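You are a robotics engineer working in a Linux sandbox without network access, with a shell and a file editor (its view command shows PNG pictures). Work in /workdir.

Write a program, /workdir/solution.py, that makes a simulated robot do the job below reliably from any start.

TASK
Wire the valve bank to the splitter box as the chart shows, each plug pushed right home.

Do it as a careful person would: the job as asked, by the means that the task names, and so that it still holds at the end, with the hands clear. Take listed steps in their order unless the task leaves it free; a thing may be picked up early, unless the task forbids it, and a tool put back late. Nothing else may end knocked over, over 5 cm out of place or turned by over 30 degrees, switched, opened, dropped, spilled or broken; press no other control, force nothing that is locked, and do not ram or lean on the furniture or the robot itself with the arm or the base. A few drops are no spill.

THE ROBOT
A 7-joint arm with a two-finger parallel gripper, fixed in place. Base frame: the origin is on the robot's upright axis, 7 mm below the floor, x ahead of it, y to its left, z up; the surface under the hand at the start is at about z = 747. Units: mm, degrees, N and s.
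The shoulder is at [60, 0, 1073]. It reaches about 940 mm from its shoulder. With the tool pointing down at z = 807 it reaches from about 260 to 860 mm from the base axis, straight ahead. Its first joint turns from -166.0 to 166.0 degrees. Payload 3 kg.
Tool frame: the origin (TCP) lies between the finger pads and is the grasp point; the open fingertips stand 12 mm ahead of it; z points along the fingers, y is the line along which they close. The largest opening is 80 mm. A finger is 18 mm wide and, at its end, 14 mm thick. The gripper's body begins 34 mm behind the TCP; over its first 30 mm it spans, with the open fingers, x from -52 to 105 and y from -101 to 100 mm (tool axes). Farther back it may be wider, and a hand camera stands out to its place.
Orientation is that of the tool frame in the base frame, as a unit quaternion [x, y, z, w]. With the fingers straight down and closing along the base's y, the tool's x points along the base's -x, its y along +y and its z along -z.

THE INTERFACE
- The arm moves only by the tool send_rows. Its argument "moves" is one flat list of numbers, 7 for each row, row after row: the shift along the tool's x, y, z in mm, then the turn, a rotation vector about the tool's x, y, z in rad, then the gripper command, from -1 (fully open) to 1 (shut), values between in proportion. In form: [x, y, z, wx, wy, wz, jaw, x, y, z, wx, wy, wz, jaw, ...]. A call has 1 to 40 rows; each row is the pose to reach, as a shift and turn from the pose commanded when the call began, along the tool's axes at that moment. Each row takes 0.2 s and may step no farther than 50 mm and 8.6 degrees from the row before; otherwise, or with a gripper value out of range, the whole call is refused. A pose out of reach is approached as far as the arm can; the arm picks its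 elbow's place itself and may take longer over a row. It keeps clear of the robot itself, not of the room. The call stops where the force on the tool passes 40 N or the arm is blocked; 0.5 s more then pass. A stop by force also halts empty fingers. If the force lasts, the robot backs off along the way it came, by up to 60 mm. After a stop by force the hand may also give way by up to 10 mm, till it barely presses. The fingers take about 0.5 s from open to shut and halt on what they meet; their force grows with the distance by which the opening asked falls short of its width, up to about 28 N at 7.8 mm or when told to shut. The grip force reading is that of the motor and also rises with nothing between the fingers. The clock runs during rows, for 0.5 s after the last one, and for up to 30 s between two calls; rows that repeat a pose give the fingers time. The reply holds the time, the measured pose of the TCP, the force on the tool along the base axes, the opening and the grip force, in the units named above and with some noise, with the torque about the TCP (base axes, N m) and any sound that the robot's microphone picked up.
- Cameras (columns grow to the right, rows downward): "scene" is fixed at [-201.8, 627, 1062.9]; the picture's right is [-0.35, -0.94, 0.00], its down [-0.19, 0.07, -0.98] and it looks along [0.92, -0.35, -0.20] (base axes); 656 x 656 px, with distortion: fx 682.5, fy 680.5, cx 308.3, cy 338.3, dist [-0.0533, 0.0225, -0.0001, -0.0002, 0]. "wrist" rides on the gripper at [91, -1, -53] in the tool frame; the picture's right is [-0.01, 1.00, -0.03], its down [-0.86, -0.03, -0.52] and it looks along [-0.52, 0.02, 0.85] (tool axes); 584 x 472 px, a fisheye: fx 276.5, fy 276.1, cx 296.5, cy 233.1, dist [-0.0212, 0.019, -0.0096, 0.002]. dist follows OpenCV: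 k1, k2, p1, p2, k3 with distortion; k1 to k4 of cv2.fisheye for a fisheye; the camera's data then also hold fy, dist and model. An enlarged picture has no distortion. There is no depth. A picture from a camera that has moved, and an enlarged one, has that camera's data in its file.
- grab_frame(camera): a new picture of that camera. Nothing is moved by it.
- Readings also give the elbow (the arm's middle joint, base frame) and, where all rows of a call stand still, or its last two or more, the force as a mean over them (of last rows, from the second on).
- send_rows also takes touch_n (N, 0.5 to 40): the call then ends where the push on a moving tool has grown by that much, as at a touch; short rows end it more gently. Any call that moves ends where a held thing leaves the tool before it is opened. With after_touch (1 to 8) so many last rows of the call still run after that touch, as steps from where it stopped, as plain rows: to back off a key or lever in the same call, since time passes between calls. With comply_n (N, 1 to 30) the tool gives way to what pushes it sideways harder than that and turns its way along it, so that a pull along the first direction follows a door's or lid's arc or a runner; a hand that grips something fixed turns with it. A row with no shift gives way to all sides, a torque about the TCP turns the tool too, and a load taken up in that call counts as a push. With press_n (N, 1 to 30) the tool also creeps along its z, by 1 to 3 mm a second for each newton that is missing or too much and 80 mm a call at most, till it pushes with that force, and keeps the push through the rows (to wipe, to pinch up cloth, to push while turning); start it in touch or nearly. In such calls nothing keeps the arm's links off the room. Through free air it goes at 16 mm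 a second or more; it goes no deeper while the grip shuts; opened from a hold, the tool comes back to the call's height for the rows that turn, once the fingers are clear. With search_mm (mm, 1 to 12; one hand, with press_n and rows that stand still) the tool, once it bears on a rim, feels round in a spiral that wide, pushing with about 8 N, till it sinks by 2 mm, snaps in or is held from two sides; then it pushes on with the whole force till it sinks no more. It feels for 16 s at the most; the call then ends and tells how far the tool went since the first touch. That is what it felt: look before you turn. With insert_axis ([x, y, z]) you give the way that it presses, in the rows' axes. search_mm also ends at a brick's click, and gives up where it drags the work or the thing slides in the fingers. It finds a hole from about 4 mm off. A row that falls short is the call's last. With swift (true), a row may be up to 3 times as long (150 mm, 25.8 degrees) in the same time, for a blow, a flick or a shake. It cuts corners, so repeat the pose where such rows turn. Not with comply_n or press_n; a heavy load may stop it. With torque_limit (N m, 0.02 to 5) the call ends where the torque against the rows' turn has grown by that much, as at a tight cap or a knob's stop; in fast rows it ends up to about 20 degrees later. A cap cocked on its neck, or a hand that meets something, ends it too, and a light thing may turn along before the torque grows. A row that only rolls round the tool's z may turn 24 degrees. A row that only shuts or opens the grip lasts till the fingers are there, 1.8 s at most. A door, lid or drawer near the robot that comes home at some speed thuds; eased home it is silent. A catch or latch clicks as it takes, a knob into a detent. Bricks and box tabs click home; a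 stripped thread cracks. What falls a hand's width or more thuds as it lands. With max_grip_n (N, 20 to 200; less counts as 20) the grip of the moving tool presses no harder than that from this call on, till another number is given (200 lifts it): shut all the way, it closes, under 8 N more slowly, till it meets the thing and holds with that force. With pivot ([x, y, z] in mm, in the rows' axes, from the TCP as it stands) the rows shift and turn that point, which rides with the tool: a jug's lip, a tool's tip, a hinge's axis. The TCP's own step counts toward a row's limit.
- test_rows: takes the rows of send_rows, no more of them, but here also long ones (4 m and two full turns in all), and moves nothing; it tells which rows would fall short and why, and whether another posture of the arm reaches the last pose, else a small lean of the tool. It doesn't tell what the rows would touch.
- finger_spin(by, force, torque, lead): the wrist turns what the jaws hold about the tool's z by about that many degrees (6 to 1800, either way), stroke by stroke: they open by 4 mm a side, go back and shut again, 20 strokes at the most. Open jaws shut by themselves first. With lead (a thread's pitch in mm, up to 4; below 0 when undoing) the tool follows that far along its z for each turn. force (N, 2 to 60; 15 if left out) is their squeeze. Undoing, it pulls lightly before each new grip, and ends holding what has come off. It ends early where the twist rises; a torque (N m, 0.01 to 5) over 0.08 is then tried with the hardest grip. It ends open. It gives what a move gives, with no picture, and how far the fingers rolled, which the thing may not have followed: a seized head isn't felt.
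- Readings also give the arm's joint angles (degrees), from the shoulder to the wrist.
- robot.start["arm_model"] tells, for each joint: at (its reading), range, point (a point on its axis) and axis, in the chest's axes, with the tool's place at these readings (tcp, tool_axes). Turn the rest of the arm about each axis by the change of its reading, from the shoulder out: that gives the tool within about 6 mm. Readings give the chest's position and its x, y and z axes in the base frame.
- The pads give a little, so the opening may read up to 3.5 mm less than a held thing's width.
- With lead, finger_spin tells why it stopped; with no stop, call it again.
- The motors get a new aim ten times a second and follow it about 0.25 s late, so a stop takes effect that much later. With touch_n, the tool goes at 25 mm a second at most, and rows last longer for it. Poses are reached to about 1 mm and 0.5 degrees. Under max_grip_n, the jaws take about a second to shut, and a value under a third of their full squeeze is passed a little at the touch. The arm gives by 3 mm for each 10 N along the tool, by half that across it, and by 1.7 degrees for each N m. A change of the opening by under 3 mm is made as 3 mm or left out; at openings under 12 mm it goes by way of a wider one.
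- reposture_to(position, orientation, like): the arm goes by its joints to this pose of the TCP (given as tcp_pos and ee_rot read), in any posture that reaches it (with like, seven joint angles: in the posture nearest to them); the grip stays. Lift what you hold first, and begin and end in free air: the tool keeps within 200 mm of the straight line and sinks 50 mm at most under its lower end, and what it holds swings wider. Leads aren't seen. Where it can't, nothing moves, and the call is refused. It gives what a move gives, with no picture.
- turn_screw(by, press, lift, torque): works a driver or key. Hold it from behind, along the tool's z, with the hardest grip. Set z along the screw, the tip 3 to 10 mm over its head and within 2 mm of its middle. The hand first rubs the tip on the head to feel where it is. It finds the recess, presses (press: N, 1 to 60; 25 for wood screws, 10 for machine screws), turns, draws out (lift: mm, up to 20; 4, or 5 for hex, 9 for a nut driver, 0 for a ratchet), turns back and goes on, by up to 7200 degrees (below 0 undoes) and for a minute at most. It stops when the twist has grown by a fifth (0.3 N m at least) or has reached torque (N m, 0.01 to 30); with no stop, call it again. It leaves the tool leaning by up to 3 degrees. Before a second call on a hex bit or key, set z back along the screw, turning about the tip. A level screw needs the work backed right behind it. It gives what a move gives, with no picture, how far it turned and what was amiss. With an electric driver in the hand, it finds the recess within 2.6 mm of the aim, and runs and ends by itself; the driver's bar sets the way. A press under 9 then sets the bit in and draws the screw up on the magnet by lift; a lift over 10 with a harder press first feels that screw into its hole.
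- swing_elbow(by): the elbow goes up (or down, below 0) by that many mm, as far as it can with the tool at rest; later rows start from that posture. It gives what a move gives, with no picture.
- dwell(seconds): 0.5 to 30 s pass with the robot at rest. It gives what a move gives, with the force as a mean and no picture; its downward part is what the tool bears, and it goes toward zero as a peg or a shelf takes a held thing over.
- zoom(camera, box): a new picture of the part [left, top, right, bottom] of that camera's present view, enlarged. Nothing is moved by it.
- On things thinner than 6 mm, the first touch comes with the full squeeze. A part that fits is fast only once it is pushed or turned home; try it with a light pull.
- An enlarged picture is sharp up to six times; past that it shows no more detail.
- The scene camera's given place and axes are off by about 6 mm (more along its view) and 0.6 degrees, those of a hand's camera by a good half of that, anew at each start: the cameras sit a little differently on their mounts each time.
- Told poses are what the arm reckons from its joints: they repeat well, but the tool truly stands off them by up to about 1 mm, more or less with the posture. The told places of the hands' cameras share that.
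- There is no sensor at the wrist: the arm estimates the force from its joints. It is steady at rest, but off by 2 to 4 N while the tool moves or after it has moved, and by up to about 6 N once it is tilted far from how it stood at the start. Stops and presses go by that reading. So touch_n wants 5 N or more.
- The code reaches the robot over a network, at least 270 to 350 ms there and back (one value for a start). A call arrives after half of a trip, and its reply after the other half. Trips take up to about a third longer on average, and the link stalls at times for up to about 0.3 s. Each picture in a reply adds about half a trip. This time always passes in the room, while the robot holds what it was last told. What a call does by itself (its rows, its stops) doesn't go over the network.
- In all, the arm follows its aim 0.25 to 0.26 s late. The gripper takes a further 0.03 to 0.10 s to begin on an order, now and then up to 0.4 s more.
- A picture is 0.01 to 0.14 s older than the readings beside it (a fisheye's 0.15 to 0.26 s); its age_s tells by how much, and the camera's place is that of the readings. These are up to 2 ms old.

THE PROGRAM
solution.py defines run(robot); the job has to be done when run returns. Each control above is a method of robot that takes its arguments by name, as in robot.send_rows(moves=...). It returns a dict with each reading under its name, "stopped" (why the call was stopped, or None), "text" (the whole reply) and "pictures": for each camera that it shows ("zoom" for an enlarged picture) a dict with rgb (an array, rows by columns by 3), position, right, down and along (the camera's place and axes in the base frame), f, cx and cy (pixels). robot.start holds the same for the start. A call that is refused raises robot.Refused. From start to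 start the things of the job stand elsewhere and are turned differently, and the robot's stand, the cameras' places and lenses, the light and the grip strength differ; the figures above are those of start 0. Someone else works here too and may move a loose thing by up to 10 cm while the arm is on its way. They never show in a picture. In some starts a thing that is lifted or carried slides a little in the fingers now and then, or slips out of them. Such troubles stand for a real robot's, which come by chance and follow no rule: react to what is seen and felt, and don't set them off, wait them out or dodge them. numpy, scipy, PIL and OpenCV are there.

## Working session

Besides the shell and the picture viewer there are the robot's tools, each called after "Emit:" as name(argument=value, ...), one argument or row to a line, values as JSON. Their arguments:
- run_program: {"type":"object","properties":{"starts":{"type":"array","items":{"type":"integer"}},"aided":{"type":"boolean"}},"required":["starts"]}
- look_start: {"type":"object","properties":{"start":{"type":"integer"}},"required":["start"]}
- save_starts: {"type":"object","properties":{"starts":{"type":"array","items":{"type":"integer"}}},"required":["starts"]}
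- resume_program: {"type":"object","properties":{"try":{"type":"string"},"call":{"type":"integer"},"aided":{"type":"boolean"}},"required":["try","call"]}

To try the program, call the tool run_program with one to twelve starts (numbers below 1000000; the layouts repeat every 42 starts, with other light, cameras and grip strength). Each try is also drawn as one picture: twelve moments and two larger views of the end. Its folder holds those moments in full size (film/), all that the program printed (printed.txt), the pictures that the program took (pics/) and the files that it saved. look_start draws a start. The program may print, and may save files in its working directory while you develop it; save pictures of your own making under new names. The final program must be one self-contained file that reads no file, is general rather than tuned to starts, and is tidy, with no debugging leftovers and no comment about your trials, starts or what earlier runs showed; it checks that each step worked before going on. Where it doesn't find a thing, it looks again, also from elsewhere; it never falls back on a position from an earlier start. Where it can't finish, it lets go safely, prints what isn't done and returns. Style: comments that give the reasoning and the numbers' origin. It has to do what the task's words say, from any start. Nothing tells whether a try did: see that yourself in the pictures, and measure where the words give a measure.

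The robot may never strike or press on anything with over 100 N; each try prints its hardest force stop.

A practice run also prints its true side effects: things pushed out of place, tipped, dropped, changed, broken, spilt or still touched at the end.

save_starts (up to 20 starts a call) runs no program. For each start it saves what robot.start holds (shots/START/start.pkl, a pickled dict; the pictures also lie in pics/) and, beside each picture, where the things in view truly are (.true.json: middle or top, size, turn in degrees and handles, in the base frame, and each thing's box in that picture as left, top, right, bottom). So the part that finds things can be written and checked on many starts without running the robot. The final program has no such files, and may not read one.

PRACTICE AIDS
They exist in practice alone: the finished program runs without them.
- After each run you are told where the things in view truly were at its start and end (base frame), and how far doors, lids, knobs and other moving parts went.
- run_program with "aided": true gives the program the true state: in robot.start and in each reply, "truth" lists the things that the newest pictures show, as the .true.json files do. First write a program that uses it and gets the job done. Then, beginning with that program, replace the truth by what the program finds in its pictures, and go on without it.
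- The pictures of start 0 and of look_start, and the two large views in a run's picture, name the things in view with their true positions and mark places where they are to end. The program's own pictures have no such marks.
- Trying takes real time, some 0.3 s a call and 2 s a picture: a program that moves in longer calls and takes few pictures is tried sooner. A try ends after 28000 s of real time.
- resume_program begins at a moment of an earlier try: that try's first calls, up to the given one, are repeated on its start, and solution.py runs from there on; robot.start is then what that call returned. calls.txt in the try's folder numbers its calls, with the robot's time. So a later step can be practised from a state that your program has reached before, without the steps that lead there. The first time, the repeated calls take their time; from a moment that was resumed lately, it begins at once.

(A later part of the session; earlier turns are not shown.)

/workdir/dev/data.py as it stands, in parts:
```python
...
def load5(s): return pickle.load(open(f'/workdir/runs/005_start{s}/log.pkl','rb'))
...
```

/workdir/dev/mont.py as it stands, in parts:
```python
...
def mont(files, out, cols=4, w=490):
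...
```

View /tmp/m1.png

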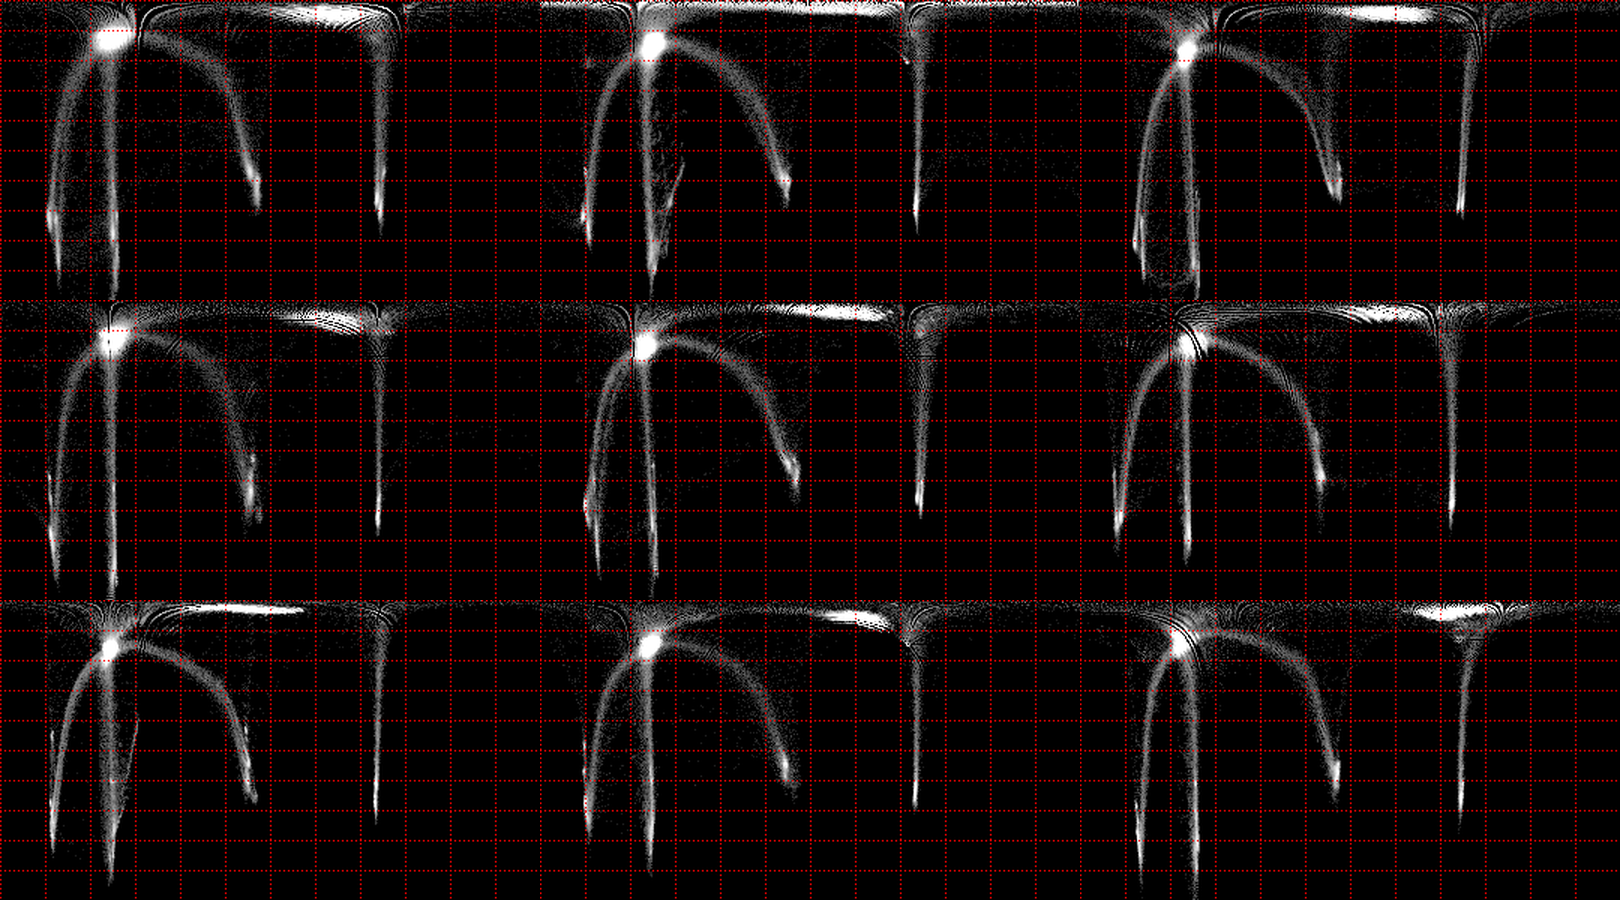

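```bash
cd /workdir; ls -la . dev runs shots | head -120; cat dev/base.py dev/vis.py
```

```text
.:
total 40
drwxr-xr-x  7 agent agent 4096 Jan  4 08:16 .
drwxr-xr-x 22 root  root  4096 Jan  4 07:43 ..
drwxr-xr-x  2 agent agent 4096 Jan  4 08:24 dev
drwxr-xr-x  2 agent agent 4096 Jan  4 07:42 pics
drwxr-xr-x 17 agent agent 4096 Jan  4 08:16 runs
drwxr-xr-x 52 agent agent 4096 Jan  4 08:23 shots
-rw-r--r--  1 agent agent 9214 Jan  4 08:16 solution.py
drwxr-xr-x  3 agent agent 4096 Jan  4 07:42 start0

dev:
total 40
drwxr-xr-x 2 agent agent 4096 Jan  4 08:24 .
drwxr-xr-x 7 agent agent 4096 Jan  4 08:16 ..
-rw-r--r-- 1 agent agent 1347 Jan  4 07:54 base.py
-rw-r--r-- 1 agent agent  311 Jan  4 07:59 data.py
-rw-r--r-- 1 agent agent 3003 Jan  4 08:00 lab.py
-rw-r--r-- 1 agent agent 1894 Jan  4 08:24 layouts.py
-rw-r--r-- 1 agent agent  677 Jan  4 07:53 mont.py
-rw-r--r-- 1 agent agent 1828 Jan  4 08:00 t_ba.py
-rw-r--r-- 1 agent agent  556 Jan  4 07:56 t_coarse.py
-rw-r--r-- 1 agent agent 3474 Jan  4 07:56 vis.py

runs:
total 68
drwxr-xr-x 17 agent agent 4096 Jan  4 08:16 .
drwxr-xr-x  7 agent agent 4096 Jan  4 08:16 ..
drwxr-xr-x  3 agent agent 4096 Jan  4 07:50 002_start1
drwxr-xr-x  4 agent agent 4096 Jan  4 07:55 004_start4
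drwxr-xr-x  4 agent agent 4096 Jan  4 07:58 005_start0
drwxr-xr-x  4 agent agent 4096 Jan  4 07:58 005_start1
drwxr-xr-x  4 agent agent 4096 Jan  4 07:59 005_start10
drwxr-xr-x  4 agent agent 4096 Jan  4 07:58 005_start12
drwxr-xr-x  4 agent agent 4096 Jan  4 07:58 005_start18
drwxr-xr-x  4 agent agent 4096 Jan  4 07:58 005_start22
drwxr-xr-x  4 agent agent 4096 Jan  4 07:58 005_start24
drwxr-xr-x  4 agent agent 4096 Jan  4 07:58 005_start27
drwxr-xr-x  4 agent agent 4096 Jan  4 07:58 005_start5
drwxr-xr-x  4 agent agent 4096 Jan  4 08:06 006_start27
drwxr-xr-x  4 agent agent 4096 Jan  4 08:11 007_start27
drwxr-xr-x  4 agent agent 4096 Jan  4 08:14 008_start27
drwxr-xr-x  4 agent agent 4096 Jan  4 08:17 009_start27

shots:
total 208
drwxr-xr-x 52 agent agent 4096 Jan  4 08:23 .
drwxr-xr-x  7 agent agent 4096 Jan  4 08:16 ..
drwxr-xr-x  3 agent agent 4096 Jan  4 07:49 0
drwxr-xr-x  3 agent agent 4096 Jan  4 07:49 1
drwxr-xr-x  3 agent agent 4096 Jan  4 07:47 10
drwxr-xr-x  3 agent agent 4096 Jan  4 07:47 11
drwxr-xr-x  3 agent agent 4096 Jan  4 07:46 12
drwxr-xr-x  3 agent agent 4096 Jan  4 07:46 13
drwxr-xr-x  3 agent agent 4096 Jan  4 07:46 14
drwxr-xr-x  3 agent agent 4096 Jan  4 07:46 15
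drwxr-xr-x  3 agent agent 4096 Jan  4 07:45 16
drwxr-xr-x  3 agent agent 4096 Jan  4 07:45 17
drwxr-xr-x  3 agent agent 4096 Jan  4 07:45 18
drwxr-xr-x  3 agent agent 4096 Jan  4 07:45 19
drwxr-xr-x  3 agent agent 4096 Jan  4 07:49 2
drwxr-xr-x  3 agent agent 4096 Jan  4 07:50 20
drwxr-xr-x  3 agent agent 4096 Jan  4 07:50 21
drwxr-xr-x  3 agent agent 4096 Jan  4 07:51 22
drwxr-xr-x  3 agent agent 4096 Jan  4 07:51 23
drwxr-xr-x  3 agent agent 4096 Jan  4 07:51 24
drwxr-xr-x  3 agent agent 4096 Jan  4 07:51 25
drwxr-xr-x  3 agent agent 4096 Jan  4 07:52 26
drwxr-xr-x  3 agent agent 4096 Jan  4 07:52 27
drwxr-xr-x  3 agent agent 4096 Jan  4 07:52 28
drwxr-xr-x  3 agent agent 4096 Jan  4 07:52 29
drwxr-xr-x  3 agent agent 4096 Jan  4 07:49 3
drwxr-xr-x  3 agent agent 4096 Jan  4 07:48 4
drwxr-xr-x  3 agent agent 4096 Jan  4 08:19 42
drwxr-xr-x  3 agent agent 4096 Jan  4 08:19 43
drwxr-xr-x  3 agent agent 4096 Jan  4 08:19 44
drwxr-xr-x  3 agent agent 4096 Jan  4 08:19 45
drwxr-xr-x  3 agent agent 4096 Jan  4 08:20 46
drwxr-xr-x  3 agent agent 4096 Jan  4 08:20 47
drwxr-xr-x  3 agent agent 4096 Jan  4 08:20 48
drwxr-xr-x  3 agent agent 4096 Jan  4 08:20 49
drwxr-xr-x  3 agent agent 4096 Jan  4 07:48 5
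drwxr-xr-x  3 agent agent 4096 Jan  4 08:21 50
drwxr-xr-x  3 agent agent 4096 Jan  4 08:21 51
drwxr-xr-x  3 agent agent 4096 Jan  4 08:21 52
drwxr-xr-x  3 agent agent 4096 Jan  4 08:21 53
drwxr-xr-x  3 agent agent 4096 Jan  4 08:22 54
drwxr-xr-x  3 agent agent 4096 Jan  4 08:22 55
drwxr-xr-x  3 agent agent 4096 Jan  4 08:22 56
drwxr-xr-x  3 agent agent 4096 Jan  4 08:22 57
drwxr-xr-x  3 agent agent 4096 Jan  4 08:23 58
drwxr-xr-x  3 agent agent 4096 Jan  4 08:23 59
drwxr-xr-x  3 agent agent 4096 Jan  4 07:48 6
drwxr-xr-x  3 agent agent 4096 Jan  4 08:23 60
drwxr-xr-x  3 agent agent 4096 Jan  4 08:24 61
drwxr-xr-x  3 agent agent 4096 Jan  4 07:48 7
drwxr-xr-x  3 agent agent 4096 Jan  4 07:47 8
drwxr-xr-x  3 agent agent 4096 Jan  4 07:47 9
import numpy as np, cv2, pickle, time
from scipy.spatial.transform import Rotation as Ro
def tool_rot(heading, pitch=0.0, roll=0.0):
    # heading of the tool's -x; pitch>0 leans the fingers toward the heading
    return (Ro.from_euler('z',heading,degrees=True)*Ro.from_euler('x',roll,degrees=True)*Ro.from_euler('y',180-pitch,degrees=True)).as_matrix()
class Arm:
    def __init__(s, robot):
        s.robot=robot; s.jaw=-1.0; s.take(robot.start); s.log=[]
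    def take(s,r):
        s.r=r; s.p=np.array(r['tcp_pos'],float); s.R=Ro.from_quat(r['ee_rot']).as_matrix(); return r
    def go(s,p,R=None,step=30,turn=7,jaw=None,**k):
        R=s.R if R is None else R
        if jaw is not None: s.jaw=jaw
        d=s.R.T@(np.array(p)-s.p); w=Ro.from_matrix(s.R.T@R).as_rotvec()
        n=min(40,int(max(1,np.ceil(np.linalg.norm(d)/step),np.ceil(np.degrees(np.linalg.norm(w))/turn))))
        rows=[]
        for i in range(1,n+1): rows+= [*(d*i/n),*(w*i/n),s.jaw]
        r=s.take(s.robot.send_rows(moves=[float(x) for x in rows],**k))
        print('go',np.round(p,1),'->',s.p,'ang',np.degrees(Ro.from_matrix(s.R.T@R).as_rotvec()).round(2),r['stopped'],r['ft_force'],r['gripper_width'],r['time_s'],list(r.get('pictures',{})))
        return r
    def keep(s,name,r):
        s.log.append((name,r)); pickle.dump(s.log,open('log.pkl','wb')); return r
import numpy as np, cv2
from scipy.spatial.transform import Rotation as Ro
from scipy import ndimage as ndi
COLOURS=('red','yellow','green','blue')
class View:
    def __init__(s,pic):
        s.rgb=np.asarray(pic['rgb']); s.told_p=np.array(pic['position'],float)
        s.told_R=Ro.from_matrix(np.array([pic['right'],pic['down'],pic['along']],float).T).as_matrix()
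        s.p,s.R=s.told_p,s.told_R
        s.f=np.array([pic['f'],pic.get('fy',pic['f'])],float); s.c=np.array([pic['cx'],pic['cy']],float)
        s.model=pic.get('model'); s.dist=pic.get('dist')
    def correct(s,e):
        s.p=s.told_p+s.told_R@e[:3]; s.R=s.told_R@Ro.from_rotvec(e[3:6]).as_matrix(); return s
    def project(s,P):
        X=(np.asarray(P,float)-s.p)@s.R
        xy,z=X[...,:2],X[...,2:]
        if s.model=='fisheye':
            r=np.linalg.norm(xy,axis=-1,keepdims=True)+1e-9; t=np.minimum(np.arctan2(r,z),1.6); k=s.dist; q=t*t
            xy=xy/r*t*(1+q*(k[0]+q*(k[1]+q*(k[2]+q*k[3]))))
        else:
            xy=xy/np.maximum(z,1e-3)
            if s.dist is not None:
                k=s.dist; q=np.minimum((xy**2).sum(-1,keepdims=True),1.0)
                xy=xy*(1+q*(k[0]+q*(k[1]+q*k[4])))
        return xy*s.f+s.c
    def ray(s,uv):
        xy=(np.asarray(uv,float)-s.c)/s.f
        r=np.linalg.norm(xy,axis=-1,keepdims=True)+1e-12
        if s.model=='fisheye':
            t=r.copy(); k=s.dist
            for _ in range(8):
                q=t*t; t=r/(1+q*(k[0]+q*(k[1]+q*(k[2]+q*k[3]))))
        else:
            t=r.copy()
            if s.dist is not None:
                k=s.dist
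                for _ in range(8):
                    q=t*t; t=r/(1+q*(k[0]+q*(k[1]+q*k[4])))
            t=np.arctan(t)
        return np.concatenate([xy/r*np.sin(t),np.cos(t)],-1)@s.R.T
    def sample(s,P,img=None,interp=cv2.INTER_LINEAR):
        uv=np.clip(s.project(P),-1e4,1e4).astype(np.float32)
        return cv2.remap(s.rgb if img is None else img,uv[...,0],uv[...,1],interp)
def grid(o,a,b,ra,rb):
    return np.asarray(o,float)+ra[None,:,None]*np.asarray(a,float)+rb[:,None,None]*np.asarray(b,float)
def colour_masks(rgb,sat=0.42):
    hsv=cv2.cvtColor(rgb.astype(np.float32)/255,cv2.COLOR_RGB2HSV); h,s,v=hsv[...,0],hsv[...,1],hsv[...,2]
    ok=(s>sat)&(v>0.13)
    return {'red':ok&((h<18)|(h>340)),'yellow':ok&(s>sat+0.15)&(h>33)&(h<62),'green':ok&(h>85)&(h<170),'blue':ok&(h>200)&(h<250)}
def find_bundle(v):
    pts={}
    for c,m in colour_masks(v.rgb,0.35).items():
        m=m.astype(np.uint8)
        m&=1-cv2.dilate(cv2.morphologyEx(m,cv2.MORPH_OPEN,np.ones((11,11),np.uint8)),np.ones((5,5),np.uint8))
        d=v.ray(np.argwhere(m)[:,::-1]); d=d[d[:,2]<-0.1]
        P=(v.p+d*((752-v.p[2])/d[:,2:]))[:,:2]
        pts[c]=P[np.linalg.norm(P,axis=1)<1000]
    best=(0,)
    cell=20
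    for yaw in np.arange(-180,180,3.):
        R=Ro.from_euler('z',yaw,degrees=True).as_matrix()[:2,:2]
        cover=[]
        for c,P in pts.items():
            Q=P@R
            H=np.histogram2d(Q[:,0],Q[:,1],bins=[np.arange(-800,801,cell),np.arange(300,901,cell)])[0]>0
            H=H.astype(float)
            cover.append(ndi.uniform_filter1d((ndi.maximum_filter1d(H,7,axis=1)+ndi.maximum_filter1d(H,5,axis=1)+ndi.maximum_filter1d(H,3,axis=1))/3,29,axis=0,mode='constant'))
        S=np.sqrt(np.maximum(cover,0)).mean(0)**2
        i,j=np.unravel_index(S.argmax(),S.shape)
        if S[i,j]>best[0]: best=(S[i,j],yaw,R@[-800+cell*(i+.5),300+cell*(j+.5)])
    return best
```

```bash
cd /workdir; cat dev/lab.py dev/t_ba.py dev/data.py dev/mont.py; cat solution.py | tail -80; ls /tmp/*.pkl /tmp/*.py
```

```text
from vis import *
import itertools
from scipy.optimize import least_squares
LW,LH=27.,29.5
def rz(a): return Ro.from_euler('z',a,degrees=True).as_matrix()
def grey(im): return im.astype(np.float32).mean(-1)
def label_blobs(v,G,res):
    g=grey(v.sample(G,interp=cv2.INTER_CUBIC)); found=[]
    for level in range(60,250,8):
        m=(g>level).astype(np.uint8)
        cs,hier=cv2.findContours(m,cv2.RETR_CCOMP,cv2.CHAIN_APPROX_SIMPLE)
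        for c,h in zip(cs,hier[0] if cs else []):
            if h[3]>=0 or len(c)<4: continue
            (x,y),size,_=cv2.minAreaRect(c)
            if min(size)*res<20 or max(size)*res>37: continue
            hull=cv2.convexHull(c)
            if cv2.contourArea(hull)<0.87*size[0]*size[1]: continue
            k=int(9/res); ink=1-m[max(0,int(y)-k):int(y)+k,max(0,int(x)-k):int(x)+k].mean()
            if ink>0.15: found.append(G[0,0]+x*(G[0,1]-G[0,0])+y*(G[1,0]-G[0,0]))
    out=[]; found=np.array(found)
    while len(found):
        near=np.linalg.norm(found-found[0],axis=1)<8
        out.append((np.median(found[near],0),near.sum())); found=found[~near]
    return out
def find_labels(v,O,yaw):
    B=rz(yaw); G=grid(O,B[:,0],B[:,1],np.arange(-400,400.,.5),np.arange(-150,150.,.5))
    bl=label_blobs(v,G,.5)
    P=np.array([b[0] for b in bl]); sc=np.array([b[1] for b in bl])
    rows=[]
    for a,b in itertools.permutations(range(len(P)),2):
        d=(P[b]-P[a])@B/3
        if 38<d[0]<72 and abs(d[1])<0.35*d[0]:
            D=np.linalg.norm(P[None]-np.linspace(P[a],P[b],4)[:,None],axis=2)
            if D.min(1).max()<5: rows.append((d[0],D.argmin(1)))
    best=None
    for (pa,a),(pb,b) in itertools.permutations(rows,2):
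        Q=P[np.r_[a,b]]; d=Q[4:].mean(0)-Q[:4].mean(0)
        if 0.75<pb/pa<0.85 and 270<d@B[:,0]<350:
            off=np.abs(np.cross(Q-Q.mean(0),d)[:,2]/np.linalg.norm(d)).max()
            if off<6 and (best is None or sc[np.r_[a,b]].sum()>best[0]): best=(sc[np.r_[a,b]].sum(),Q,sc[np.r_[a,b]].min(),len(P))
    return best
def peak(p):
    i=int(np.clip(np.argmax(p),1,len(p)-2)); a,b,c=p[i-1:i+2]
    return i+np.clip(0.5*(a-c)/min(a-2*b+c,-1e-9),-1,1)
def label_centre(v,P,B,s,reach):
    res=.5; r=np.arange(-20-reach,20+reach+.1,res); G=grid(P,B[:,0],B[:,1],r,r)
    bl=[b[0] for b in label_blobs(v,G,res) if np.linalg.norm(b[0]-P)<reach]
    if not bl: return None
    P=bl[0]; sizes=[]
    for a,b,w in ((B[:,0],B[:,1],LW*s),(B[:,1],B[:,0],LH*s)):
        t=np.arange(-3,3.01,.1); e=[]
        for sign in (1,-1):
            prof=grey(v.sample(grid(P,sign*a,b,w/2+t,np.arange(-11,11.1,.5)),interp=cv2.INTER_CUBIC)).mean(0)
            e.append(t[0]+.1*peak(-ndi.gaussian_filter1d(prof,4,order=1,mode='nearest')))
        P=P+a*(e[0]-e[1])/2; sizes.append(e[0]+e[1])
    if np.abs(sizes).max()>2.5: return None
    return P,sizes
def model(x):
    B=rz(x[3]); s=x[4]
    u=np.r_[-150+60*s*(np.arange(4)-1.5),160+46*s*(np.arange(4)-1.5)]
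    return x[:3]+np.c_[u,np.full(8,40-25*s),np.repeat([68.6*s,72*s],4)]@B.T
from data import *; from lab import *
np.set_printoptions(precision=2,suppress=True,linewidth=200)
out={}; DEV=[]
for s in S5:
    L=load5(s); T=truth(L); O,yaw=L[0][1]['frame']; b=T['wiring board']
    V=[(n,View(r['pictures']['wrist'])) for n,r in L]
    f=find_labels(V[0][1],O+[0,0,72],yaw); Q=f[1]; d=Q[4:].mean(0)-Q[:4].mean(0)
    x=np.r_[Q.mean(0)-[0,0,70],np.degrees(np.arctan2(d[1],d[0])),1,np.zeros(6)]
    obs=[(0,k,V[0][1].project(Q[k])) for k in range(8)]
    def res(x,pts=None):
        M=model(x) if len(x)==11 else model(x)+x[11:35].reshape(8,3)@rz(x[3]).T
        for n,v in V: v.correct(x[5:11])
        return np.concatenate([(V[i][1].project(M[k])-uv)/0.5 for i,k,uv in obs]+[x[5:8]/3,x[8:11]/.006,x[11:]/5])
    x=least_squares(res,x).x; res(x); obs=[]; sz=[]
    for i,(n,v) in enumerate(V):
        for k,P in enumerate(model(x)):
            if (P-v.p)[2]/np.linalg.norm(P-v.p)>-0.55: continue
            c=label_centre(v,P,rz(x[3]),x[4],8)
            if c is not None: obs.append((i,k,v.project(c[0]))); sz.append(c[1])
        x=least_squares(res,x,loss='soft_l1').x; res(x)
    r0=res(x)[:2*len(obs)]*.5
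    y=least_squares(res,np.r_[x,np.zeros(24)],loss='soft_l1').x; r=res(y)[:2*len(obs)].reshape(-1,2)*.5
    print(s,'min score',f[2:],'n',len(obs),'rms',r0.std().round(2),r.std().round(2),'size',np.median(sz,0),'s',T['valve bank']['size'][0]/250,T['splitter box']['size'][0]/200,y[4].round(4),'cam',y[5:8],np.degrees(y[8:11]))
    print('   pos',(y[:3]-b['centre']-[0,0,4])@rz(y[3]),y[3].round(2),b['yaw'],x[4].round(4))
    if 0:
      for i,(n,v) in enumerate(V):
        m=[j for j,o in enumerate(obs) if o[0]==i]
        if m: print('     ',n,len(m),r[m].mean(0),r[m].std(0))
    out[s]=x; DEV.append(y[11:].reshape(8,3).T)
pickle.dump(out,open('/tmp/ba5.pkl','wb'))
print(np.mean(DEV,0))
import sys; sys.path.insert(0,'/workdir/dev')
import pickle,numpy as np
from mont import mont
S5=[0,1,5,10,12,18,22,24,27]
def load5(s): return pickle.load(open(f'/workdir/runs/005_start{s}/log.pkl','rb'))
def truth(L):
    T={}
    for n,r in L:
        for t in r.get('truth',[]): T[t['name']]=t
    return T
import sys, numpy as np
from PIL import Image, ImageDraw
def mont(files, out, cols=4, w=490):
    ims=[Image.open(f).convert('RGB') if isinstance(f,str) else Image.fromarray(f) for f in files]
    ims=[i.resize((w,int(i.height*w/i.width)),Image.LANCZOS) for i in ims]
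    h=max(i.height for i in ims); rows=(len(ims)+cols-1)//cols
    M=Image.new('RGB',(cols*w,rows*h))
    for k,i in enumerate(ims):
        M.paste(i,((k%cols)*w,(k//cols)*h))
        if isinstance(files[k],str): ImageDraw.Draw(M).text(((k%cols)*w+3,(k//cols)*h+3),files[k][-34:],fill=(255,0,255))
    M.save(out)
if __name__=='__main__':
    mont(sys.argv[4:],sys.argv[1],int(sys.argv[2]),int(sys.argv[3]))
    g=grey(v.sample(G,interp=cv2.INTER_CUBIC)); found=[]
    for level in range(60,250,8):
        m=(g>level).astype(np.uint8)
        cs,hier=cv2.findContours(m,cv2.RETR_CCOMP,cv2.CHAIN_APPROX_SIMPLE)
        for c,h in zip(cs,hier[0] if cs else []):
            if h[3]>=0 or len(c)<4: continue
            (x,y),size,_=cv2.minAreaRect(c)
            if min(size)*res<20 or max(size)*res>37: continue
            hull=cv2.convexHull(c)
            if cv2.contourArea(hull)<0.87*size[0]*size[1]: continue
            k=int(9/res); ink=1-m[max(0,int(y)-k):int(y)+k,max(0,int(x)-k):int(x)+k].mean()
            if ink>0.15: found.append(G[0,0]+x*(G[0,1]-G[0,0])+y*(G[1,0]-G[0,0]))
    out=[]; found=np.array(found)
    while len(found):
        near=np.linalg.norm(found-found[0],axis=1)<8
        out.append((np.median(found[near],0),near.sum())); found=found[~near]
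    return out
def find_labels(v,O,yaw):
    B=rz(yaw); G=grid(O,B[:,0],B[:,1],np.arange(-400,400.,.5),np.arange(-150,150.,.5))
    bl=label_blobs(v,G,.5)
    P=np.array([b[0] for b in bl]); sc=np.array([b[1] for b in bl])
    rows=[]
    for a,b in itertools.permutations(range(len(P)),2):
        d=(P[b]-P[a])@B/3
        if 38<d[0]<72 and abs(d[1])<0.35*d[0]:
            D=np.linalg.norm(P[None]-np.linspace(P[a],P[b],4)[:,None],axis=2)
            if D.min(1).max()<5: rows.append((d[0],D.argmin(1)))
    best=None
    for (pa,a),(pb,b) in itertools.permutations(rows,2):
        Q=P[np.r_[a,b]]; d=Q[4:].mean(0)-Q[:4].mean(0)
        if 0.75<pb/pa<0.85 and 270<d@B[:,0]<350:
            off=np.abs(np.cross(Q-Q.mean(0),d)[:,2]/np.linalg.norm(d)).max()
            if off<6 and (best is None or sc[np.r_[a,b]].sum()>best[0]): best=(sc[np.r_[a,b]].sum(),Q,sc[np.r_[a,b]].min(),len(P))
    return best
def peak(p):
    i=int(np.clip(np.argmax(p),1,len(p)-2)); a,b,c=p[i-1:i+2]
    return i+np.clip(0.5*(a-c)/min(a-2*b+c,-1e-9),-1,1)
def label_centre(v,P,B,s,reach):
    res=.5; r=np.arange(-20-reach,20+reach+.1,res); G=grid(P,B[:,0],B[:,1],r,r)
    bl=[b[0] for b in label_blobs(v,G,res) if np.linalg.norm(b[0]-P)<reach]
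    if not bl: return None
    P=bl[0]; sizes=[]
    for a,b,w in ((B[:,0],B[:,1],LW*s),(B[:,1],B[:,0],LH*s)):
        t=np.arange(-3,3.01,.1); e=[]
        for sign in (1,-1):
            prof=grey(v.sample(grid(P,sign*a,b,w/2+t,np.arange(-11,11.1,.5)),interp=cv2.INTER_CUBIC)).mean(0)
            e.append(t[0]+.1*peak(-ndi.gaussian_filter1d(prof,4,order=1,mode='nearest')))
        P=P+a*(e[0]-e[1])/2; sizes.append(e[0]+e[1])
    if np.abs(sizes).max()>2.5: return None
    return P,sizes
def model(x):
    B=rz(x[3]); s=x[4]
    u=np.r_[-150+60*s*(np.arange(4)-1.5),160+46*s*(np.arange(4)-1.5)]
    return x[:3]+np.c_[u,np.full(8,40-25*s),np.repeat([68.6*s,72*s],4)]@B.T
X27=np.array( [208.60723, 629.29582, 740.00351, -0.9209, 1.03351, -2.69593, 1.63091, 4.0501, 0.00064, -0.0006, -0.00102] )
def run(robot):
    a=Arm(robot); a.jaw=1; x=X27; B=rz(x[3]); s=x[4]; H=x[3]+90
    W=lambda u,v,z: x[:3]+B@np.array([u,v,z])
    face=40-45*s
    def probe(name,p0,p1,h,pitch=0):
        R=tool_rot(H+h,pitch)
        a.go(W(p0[0],p0[1],110),R); a.go(W(*p0),R,step=15)
        r=a.go(W(*p1),R,step=2.5,touch_n=6); q=(a.p-x[:3])@B
        print(name,q.round(1),'to face',round(face-q[1],1),'to top',round(72*s-q[2],1),r['ft_force'],bool(r['stopped']))
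        a.go(W(*p0),R); a.go(W(p0[0],p0[1],110),R)
    def pic(name):
        r=robot.start; u,v=View(r['pictures']['scene']).project(a.p+[0,0,50])
        r=robot.zoom(camera='scene',box=[int(u-80),int(v-80),int(u+80),int(v+80)]); r['move']=a.r; a.keep(name,r)
    probe('back',(160,-70,22),(160,-15,22),0)
    probe('backoff',(330,-10,40),(330,-10,5),0)
    probe('back end',(330,-70,32),(330,-15,32),0)
    probe('end',(160,-130,22),(160,-90,22),90)
    probe('end2',(160,-130,22),(160,-90,22),-90)
    probe('under',(160,-60,70),(160,-60,25),-90)
    probe('cam',(320,15,70),(320,15,20),90+180-360)  if 0 else None
    probe('cam',(0,15,70),(0,15,20),90)
    probe('lean',(160,-90,25),(160,-15,25),0,-30)
    c=robot.start['pictures']['scene']['position']; P=W(100,-120,130); d=P-c; h=np.degrees(np.arctan2(d[1],d[0]))
    a.go(P,tool_rot(h),jaw=0.45); pic('behind')
    a.go(P,tool_rot(h-90)); pic('side')
/tmp/ba5.pkl
/tmp/head.py
/tmp/x27.py
```

View /workdir/start0/pics/000_scene.png

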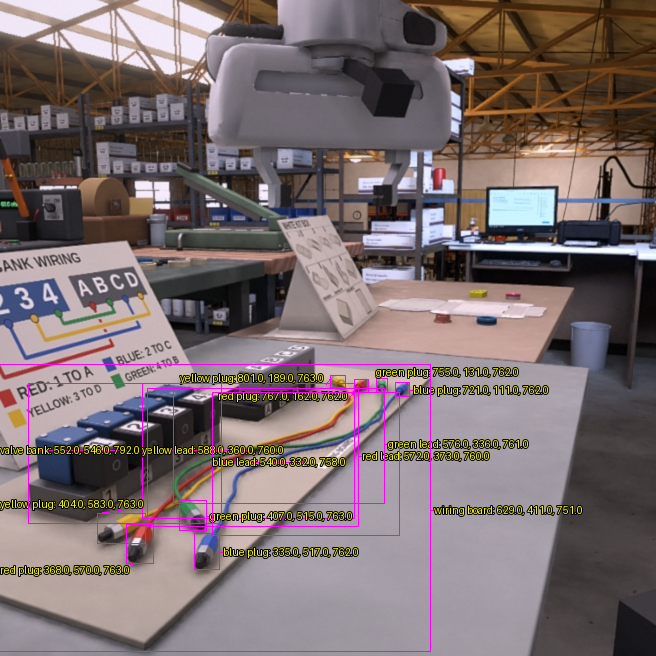

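```bash
cd /workdir/dev; cat layouts.py; python3 -c "
from data import *
L=load5(0)
print([n for n,r in L])
mont([r['pictures']['wrist']['rgb'] for n,r in L][:12],'/tmp/m.png',4,480)
import json
print(json.dumps(L[0][1]['truth'])[:3000])
print(L[0][1]['move'].keys()); print(L[0][1]['move']['text'])
print({k:v for k,v in L[0][1]['pictures']['wrist'].items() if k!='rgb'})
"
```

```text
from data import *; from lab import *
import json
def layouts():
    out={}
    for s in range(30):
        T={}
        for k in (s,s+42):
            for c in ['scene','wrist']:
                try:
                    for t in json.load(open(f'/workdir/shots/{k}/pics/000_{c}.true.json'))['things']: T.setdefault(t['name'],t)
                except FileNotFoundError: pass
        if s in S5: T.update(truth(load5(s)))
        P=[t for t in json.load(open(f'/workdir/shots/{s}/pics/000_scene.true.json'))['things'] if 'plug' in t['name']]
        for n,o in (('wiring board',(0,0,0)),('valve bank',(-150,39,0)),('splitter box',(160,39,0))):
            if n in T:
                yaw=T[n]['yaw']; O=np.array(T[n]['centre'])-rz(yaw)@o; break
        else: continue
        sc=P[0]['size'][2]/53; O[2]=np.median([p['centre'][2] for p in P])-7.5*sc
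        out[s]=(O,yaw,sc,[(p['name'].split()[0],(p['centre']-O)@rz(yaw),(p['yaw']+90-yaw+90)%360-90) for p in P])
    return out
if __name__=='__main__':
    ims=[]
    for s,(O,yaw,sc,P) in layouts().items():
        im=np.full((230,760,3),230,np.uint8); f=lambda u,v:(int(u+380),int(40-v))
        for k in range(4): u=-150+60*sc*(k-1.5); cv2.rectangle(im,f(u-19*sc,40),f(u+19*sc,40-45*sc),(0,0,0),-1)
        cv2.rectangle(im,f(160-92*sc,40),f(160+92*sc,40-45*sc),(90,90,90),-1)
        c=(np.array([60,0,0])-O)@rz(yaw); cv2.circle(im,f(*c[:2]),795,(255,0,255),1)
        for n,p,h in P:
            col=dict(red=(220,0,0),green=(0,160,0),blue=(0,0,220),yellow=(220,180,0))[n]
            for a,b,w,cc in((26.5,16.5,4.2,(0,0,0)),(16.5,5,7.5,(140,140,140)),(5,-16.5,7.5,col),(-16.5,-26.5,4,col),(-26,-60,2,col)):
                cv2.fillPoly(im,[np.array([f(*(p+rz(h)@np.array([x,y,0])*sc)[:2]) for x,y in((a,w),(a,-w),(b,-w),(b,w))])],cc)
        cv2.putText(im,str(s),(370,150),0,1,(0,0,0)); ims.append(im)
    mont(ims,'/tmp/m1.png',3,660)
['over', 'chart', 'v0', 'v1', 'pv', 'v2', 'v3', 's3', 's0', 's1', 's2', 'ps', 'over']
[{"name": "yellow lead", "centre": [588.0, 360.0, 760.0], "corners": [[777.0, 191.0, 764.0], [419.0, 563.0, 762.0], [419.0, 563.0, 762.0], [771.0, 191.0, 765.0]], "top_z": 765.0}, {"name": "yellow plug", "centre": [404.0, 583.0, 763.0], "size": [15.0, 15.0, 53.0], "yaw": 37.0, "tilt": 91, "foot_top_z": [755.0, 771.0]}, {"name": "yellow plug", "centre": [801.0, 189.0, 763.0], "size": [15.0, 15.0, 53.0], "yaw": -94.0, "tilt": 87, "foot_top_z": [754.0, 772.0]}, {"name": "red lead", "centre": [572.0, 373.0, 760.0], "corners": [[749.0, 179.0, 762.0], [391.0, 561.0, 765.0], [391.0, 561.0, 765.0], [749.0, 179.0, 762.0]], "top_z": 765.0}, {"name": "red plug", "centre":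 [368.0, 570.0, 763.0], "size": [15.0, 15.0, 53.0], "yaw": 67.0, "tilt": 87, "foot_top_z": [754.0, 772.0]}, {"name": "red plug", "centre": [767.0, 162.0, 762.0], "size": [15.0, 15.0, 53.0], "yaw": -133.0, "tilt": 90, "foot_top_z": [755.0, 770.0]}, {"name": "green lead", "centre": [576.0, 336.0, 761.0], "corners": [[733.0, 141.0, 762.0], [483.0, 517.0, 765.0], [431.0, 519.0, 765.0], [733.0, 141.0, 762.0]], "top_z": 765.0}, {"name": "green plug", "centre": [407.0, 515.0, 763.0], "size": [15.0, 15.0, 53.0], "yaw": 98.0, "tilt": 87, "foot_top_z": [754.0, 772.0]}, {"name": "green plug", "centre": [755.0, 131.0, 762.0], "size": [15.0, 15.0, 53.0], "yaw": -114.0, "tilt": 90, "foot_top_z": [755.0, 770.0]}, {"name": "blue lead", "centre": [540.0, 332.0, 758.0], "corners": [[704.0, 128.0, 762.0], [356.0, 506.0, 762.0], [356.0, 506.0, 762.0], [704.0, 128.0, 762.0]], "top_z": 762.0}, {"name": "blue plug", "centre": [335.0, 517.0, 762.0], "size": [15.0, 15.0, 53.0], "yaw": 63.0, "tilt": 90, "foot_top_z": [755.0, 770.0]}, {"name": "blue plug", "centre": [721.0, 111.0, 762.0], "size": [15.0, 15.0, 53.0], "yaw": -136.0, "tilt": 90, "foot_top_z": [755.0, 770.0]}, {"name": "wiring board", "centre": [629.0, 411.0, 751.0], "size": [800.0, 320.0, 8.0], "yaw": -46.0, "tilt": 0, "foot_top_z": [747.0, 755.0]}, {"name": "splitter box", "centre": [768.0, 324.0, 791.0], "size": [199.0, 87.0, 72.0], "yaw": -46.0, "tilt": 0, "foot_top_z": [755.0, 827.0]}, {"name": "valve bank", "centre": [552.0, 546.0, 792.0], "size": [248.0, 87.0, 74.0], "yaw": -46.0, "tilt": 0, "foot_top_z": [755.0, 829.0]}, {"name": "wiring chart", "centre": [823.0, 601.0, 871.0], "size": [392.0, 180.0, 248.0], "yaw": -46.0, "tilt": 0, "foot_top_z": [747.0, 995.0]}]
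dict_keys(['stopped', 'text', 'time_s', 'tcp_pos', 'ee_rot', 'ft_force', 'moment', 'gripper_width', 'gripper_force', 'joint angles', 'elbow', "joints allow a turn about the tool's z of", 'chest position', 'chest axes', 'truth', 'pictures'])
time_s: 3.0
tcp_pos: [598.8, 317.4, 997.8]
ee_rot: [-0.335, 0.942, 0.001, -0.003]
ft_force: [-0.7, 1.1, 0.0]
moment: [-0.31, -0.08, -0.07]
gripper_width: 80.1
gripper_force: 0.1
joint angles: [39.8, 17.6, -10.1, 106.3, 3.8, 56.6, -11.2]
elbow: [202.0, 100.0, 1350.1]
joints allow a turn about the tool's z of: [160.0, -200.0]
chest position: [0.2, -0.0, 1072.7]
chest axes: [[1.0, 0.0, 0.0], [0.0, 1.0, 0.0], [0.0, 0.0, 1.0]]
{'position': array([ 528.6,  259.6, 1050.5]), 'right': array([-0.6191,  0.7846,  0.0318]), 'down': array([0.6831, 0.5182, 0.5147]), 'along': array([ 0.3875,  0.3403, -0.8568]), 'f': 276.5, 'cx': 296.5, 'cy': 233.1, 'fy': 276.1, 'dist': array([-0.0212,  0.019 , -0.0096,  0.002 ]), 'model': 'fisheye', 'age_s': 0.195}
```

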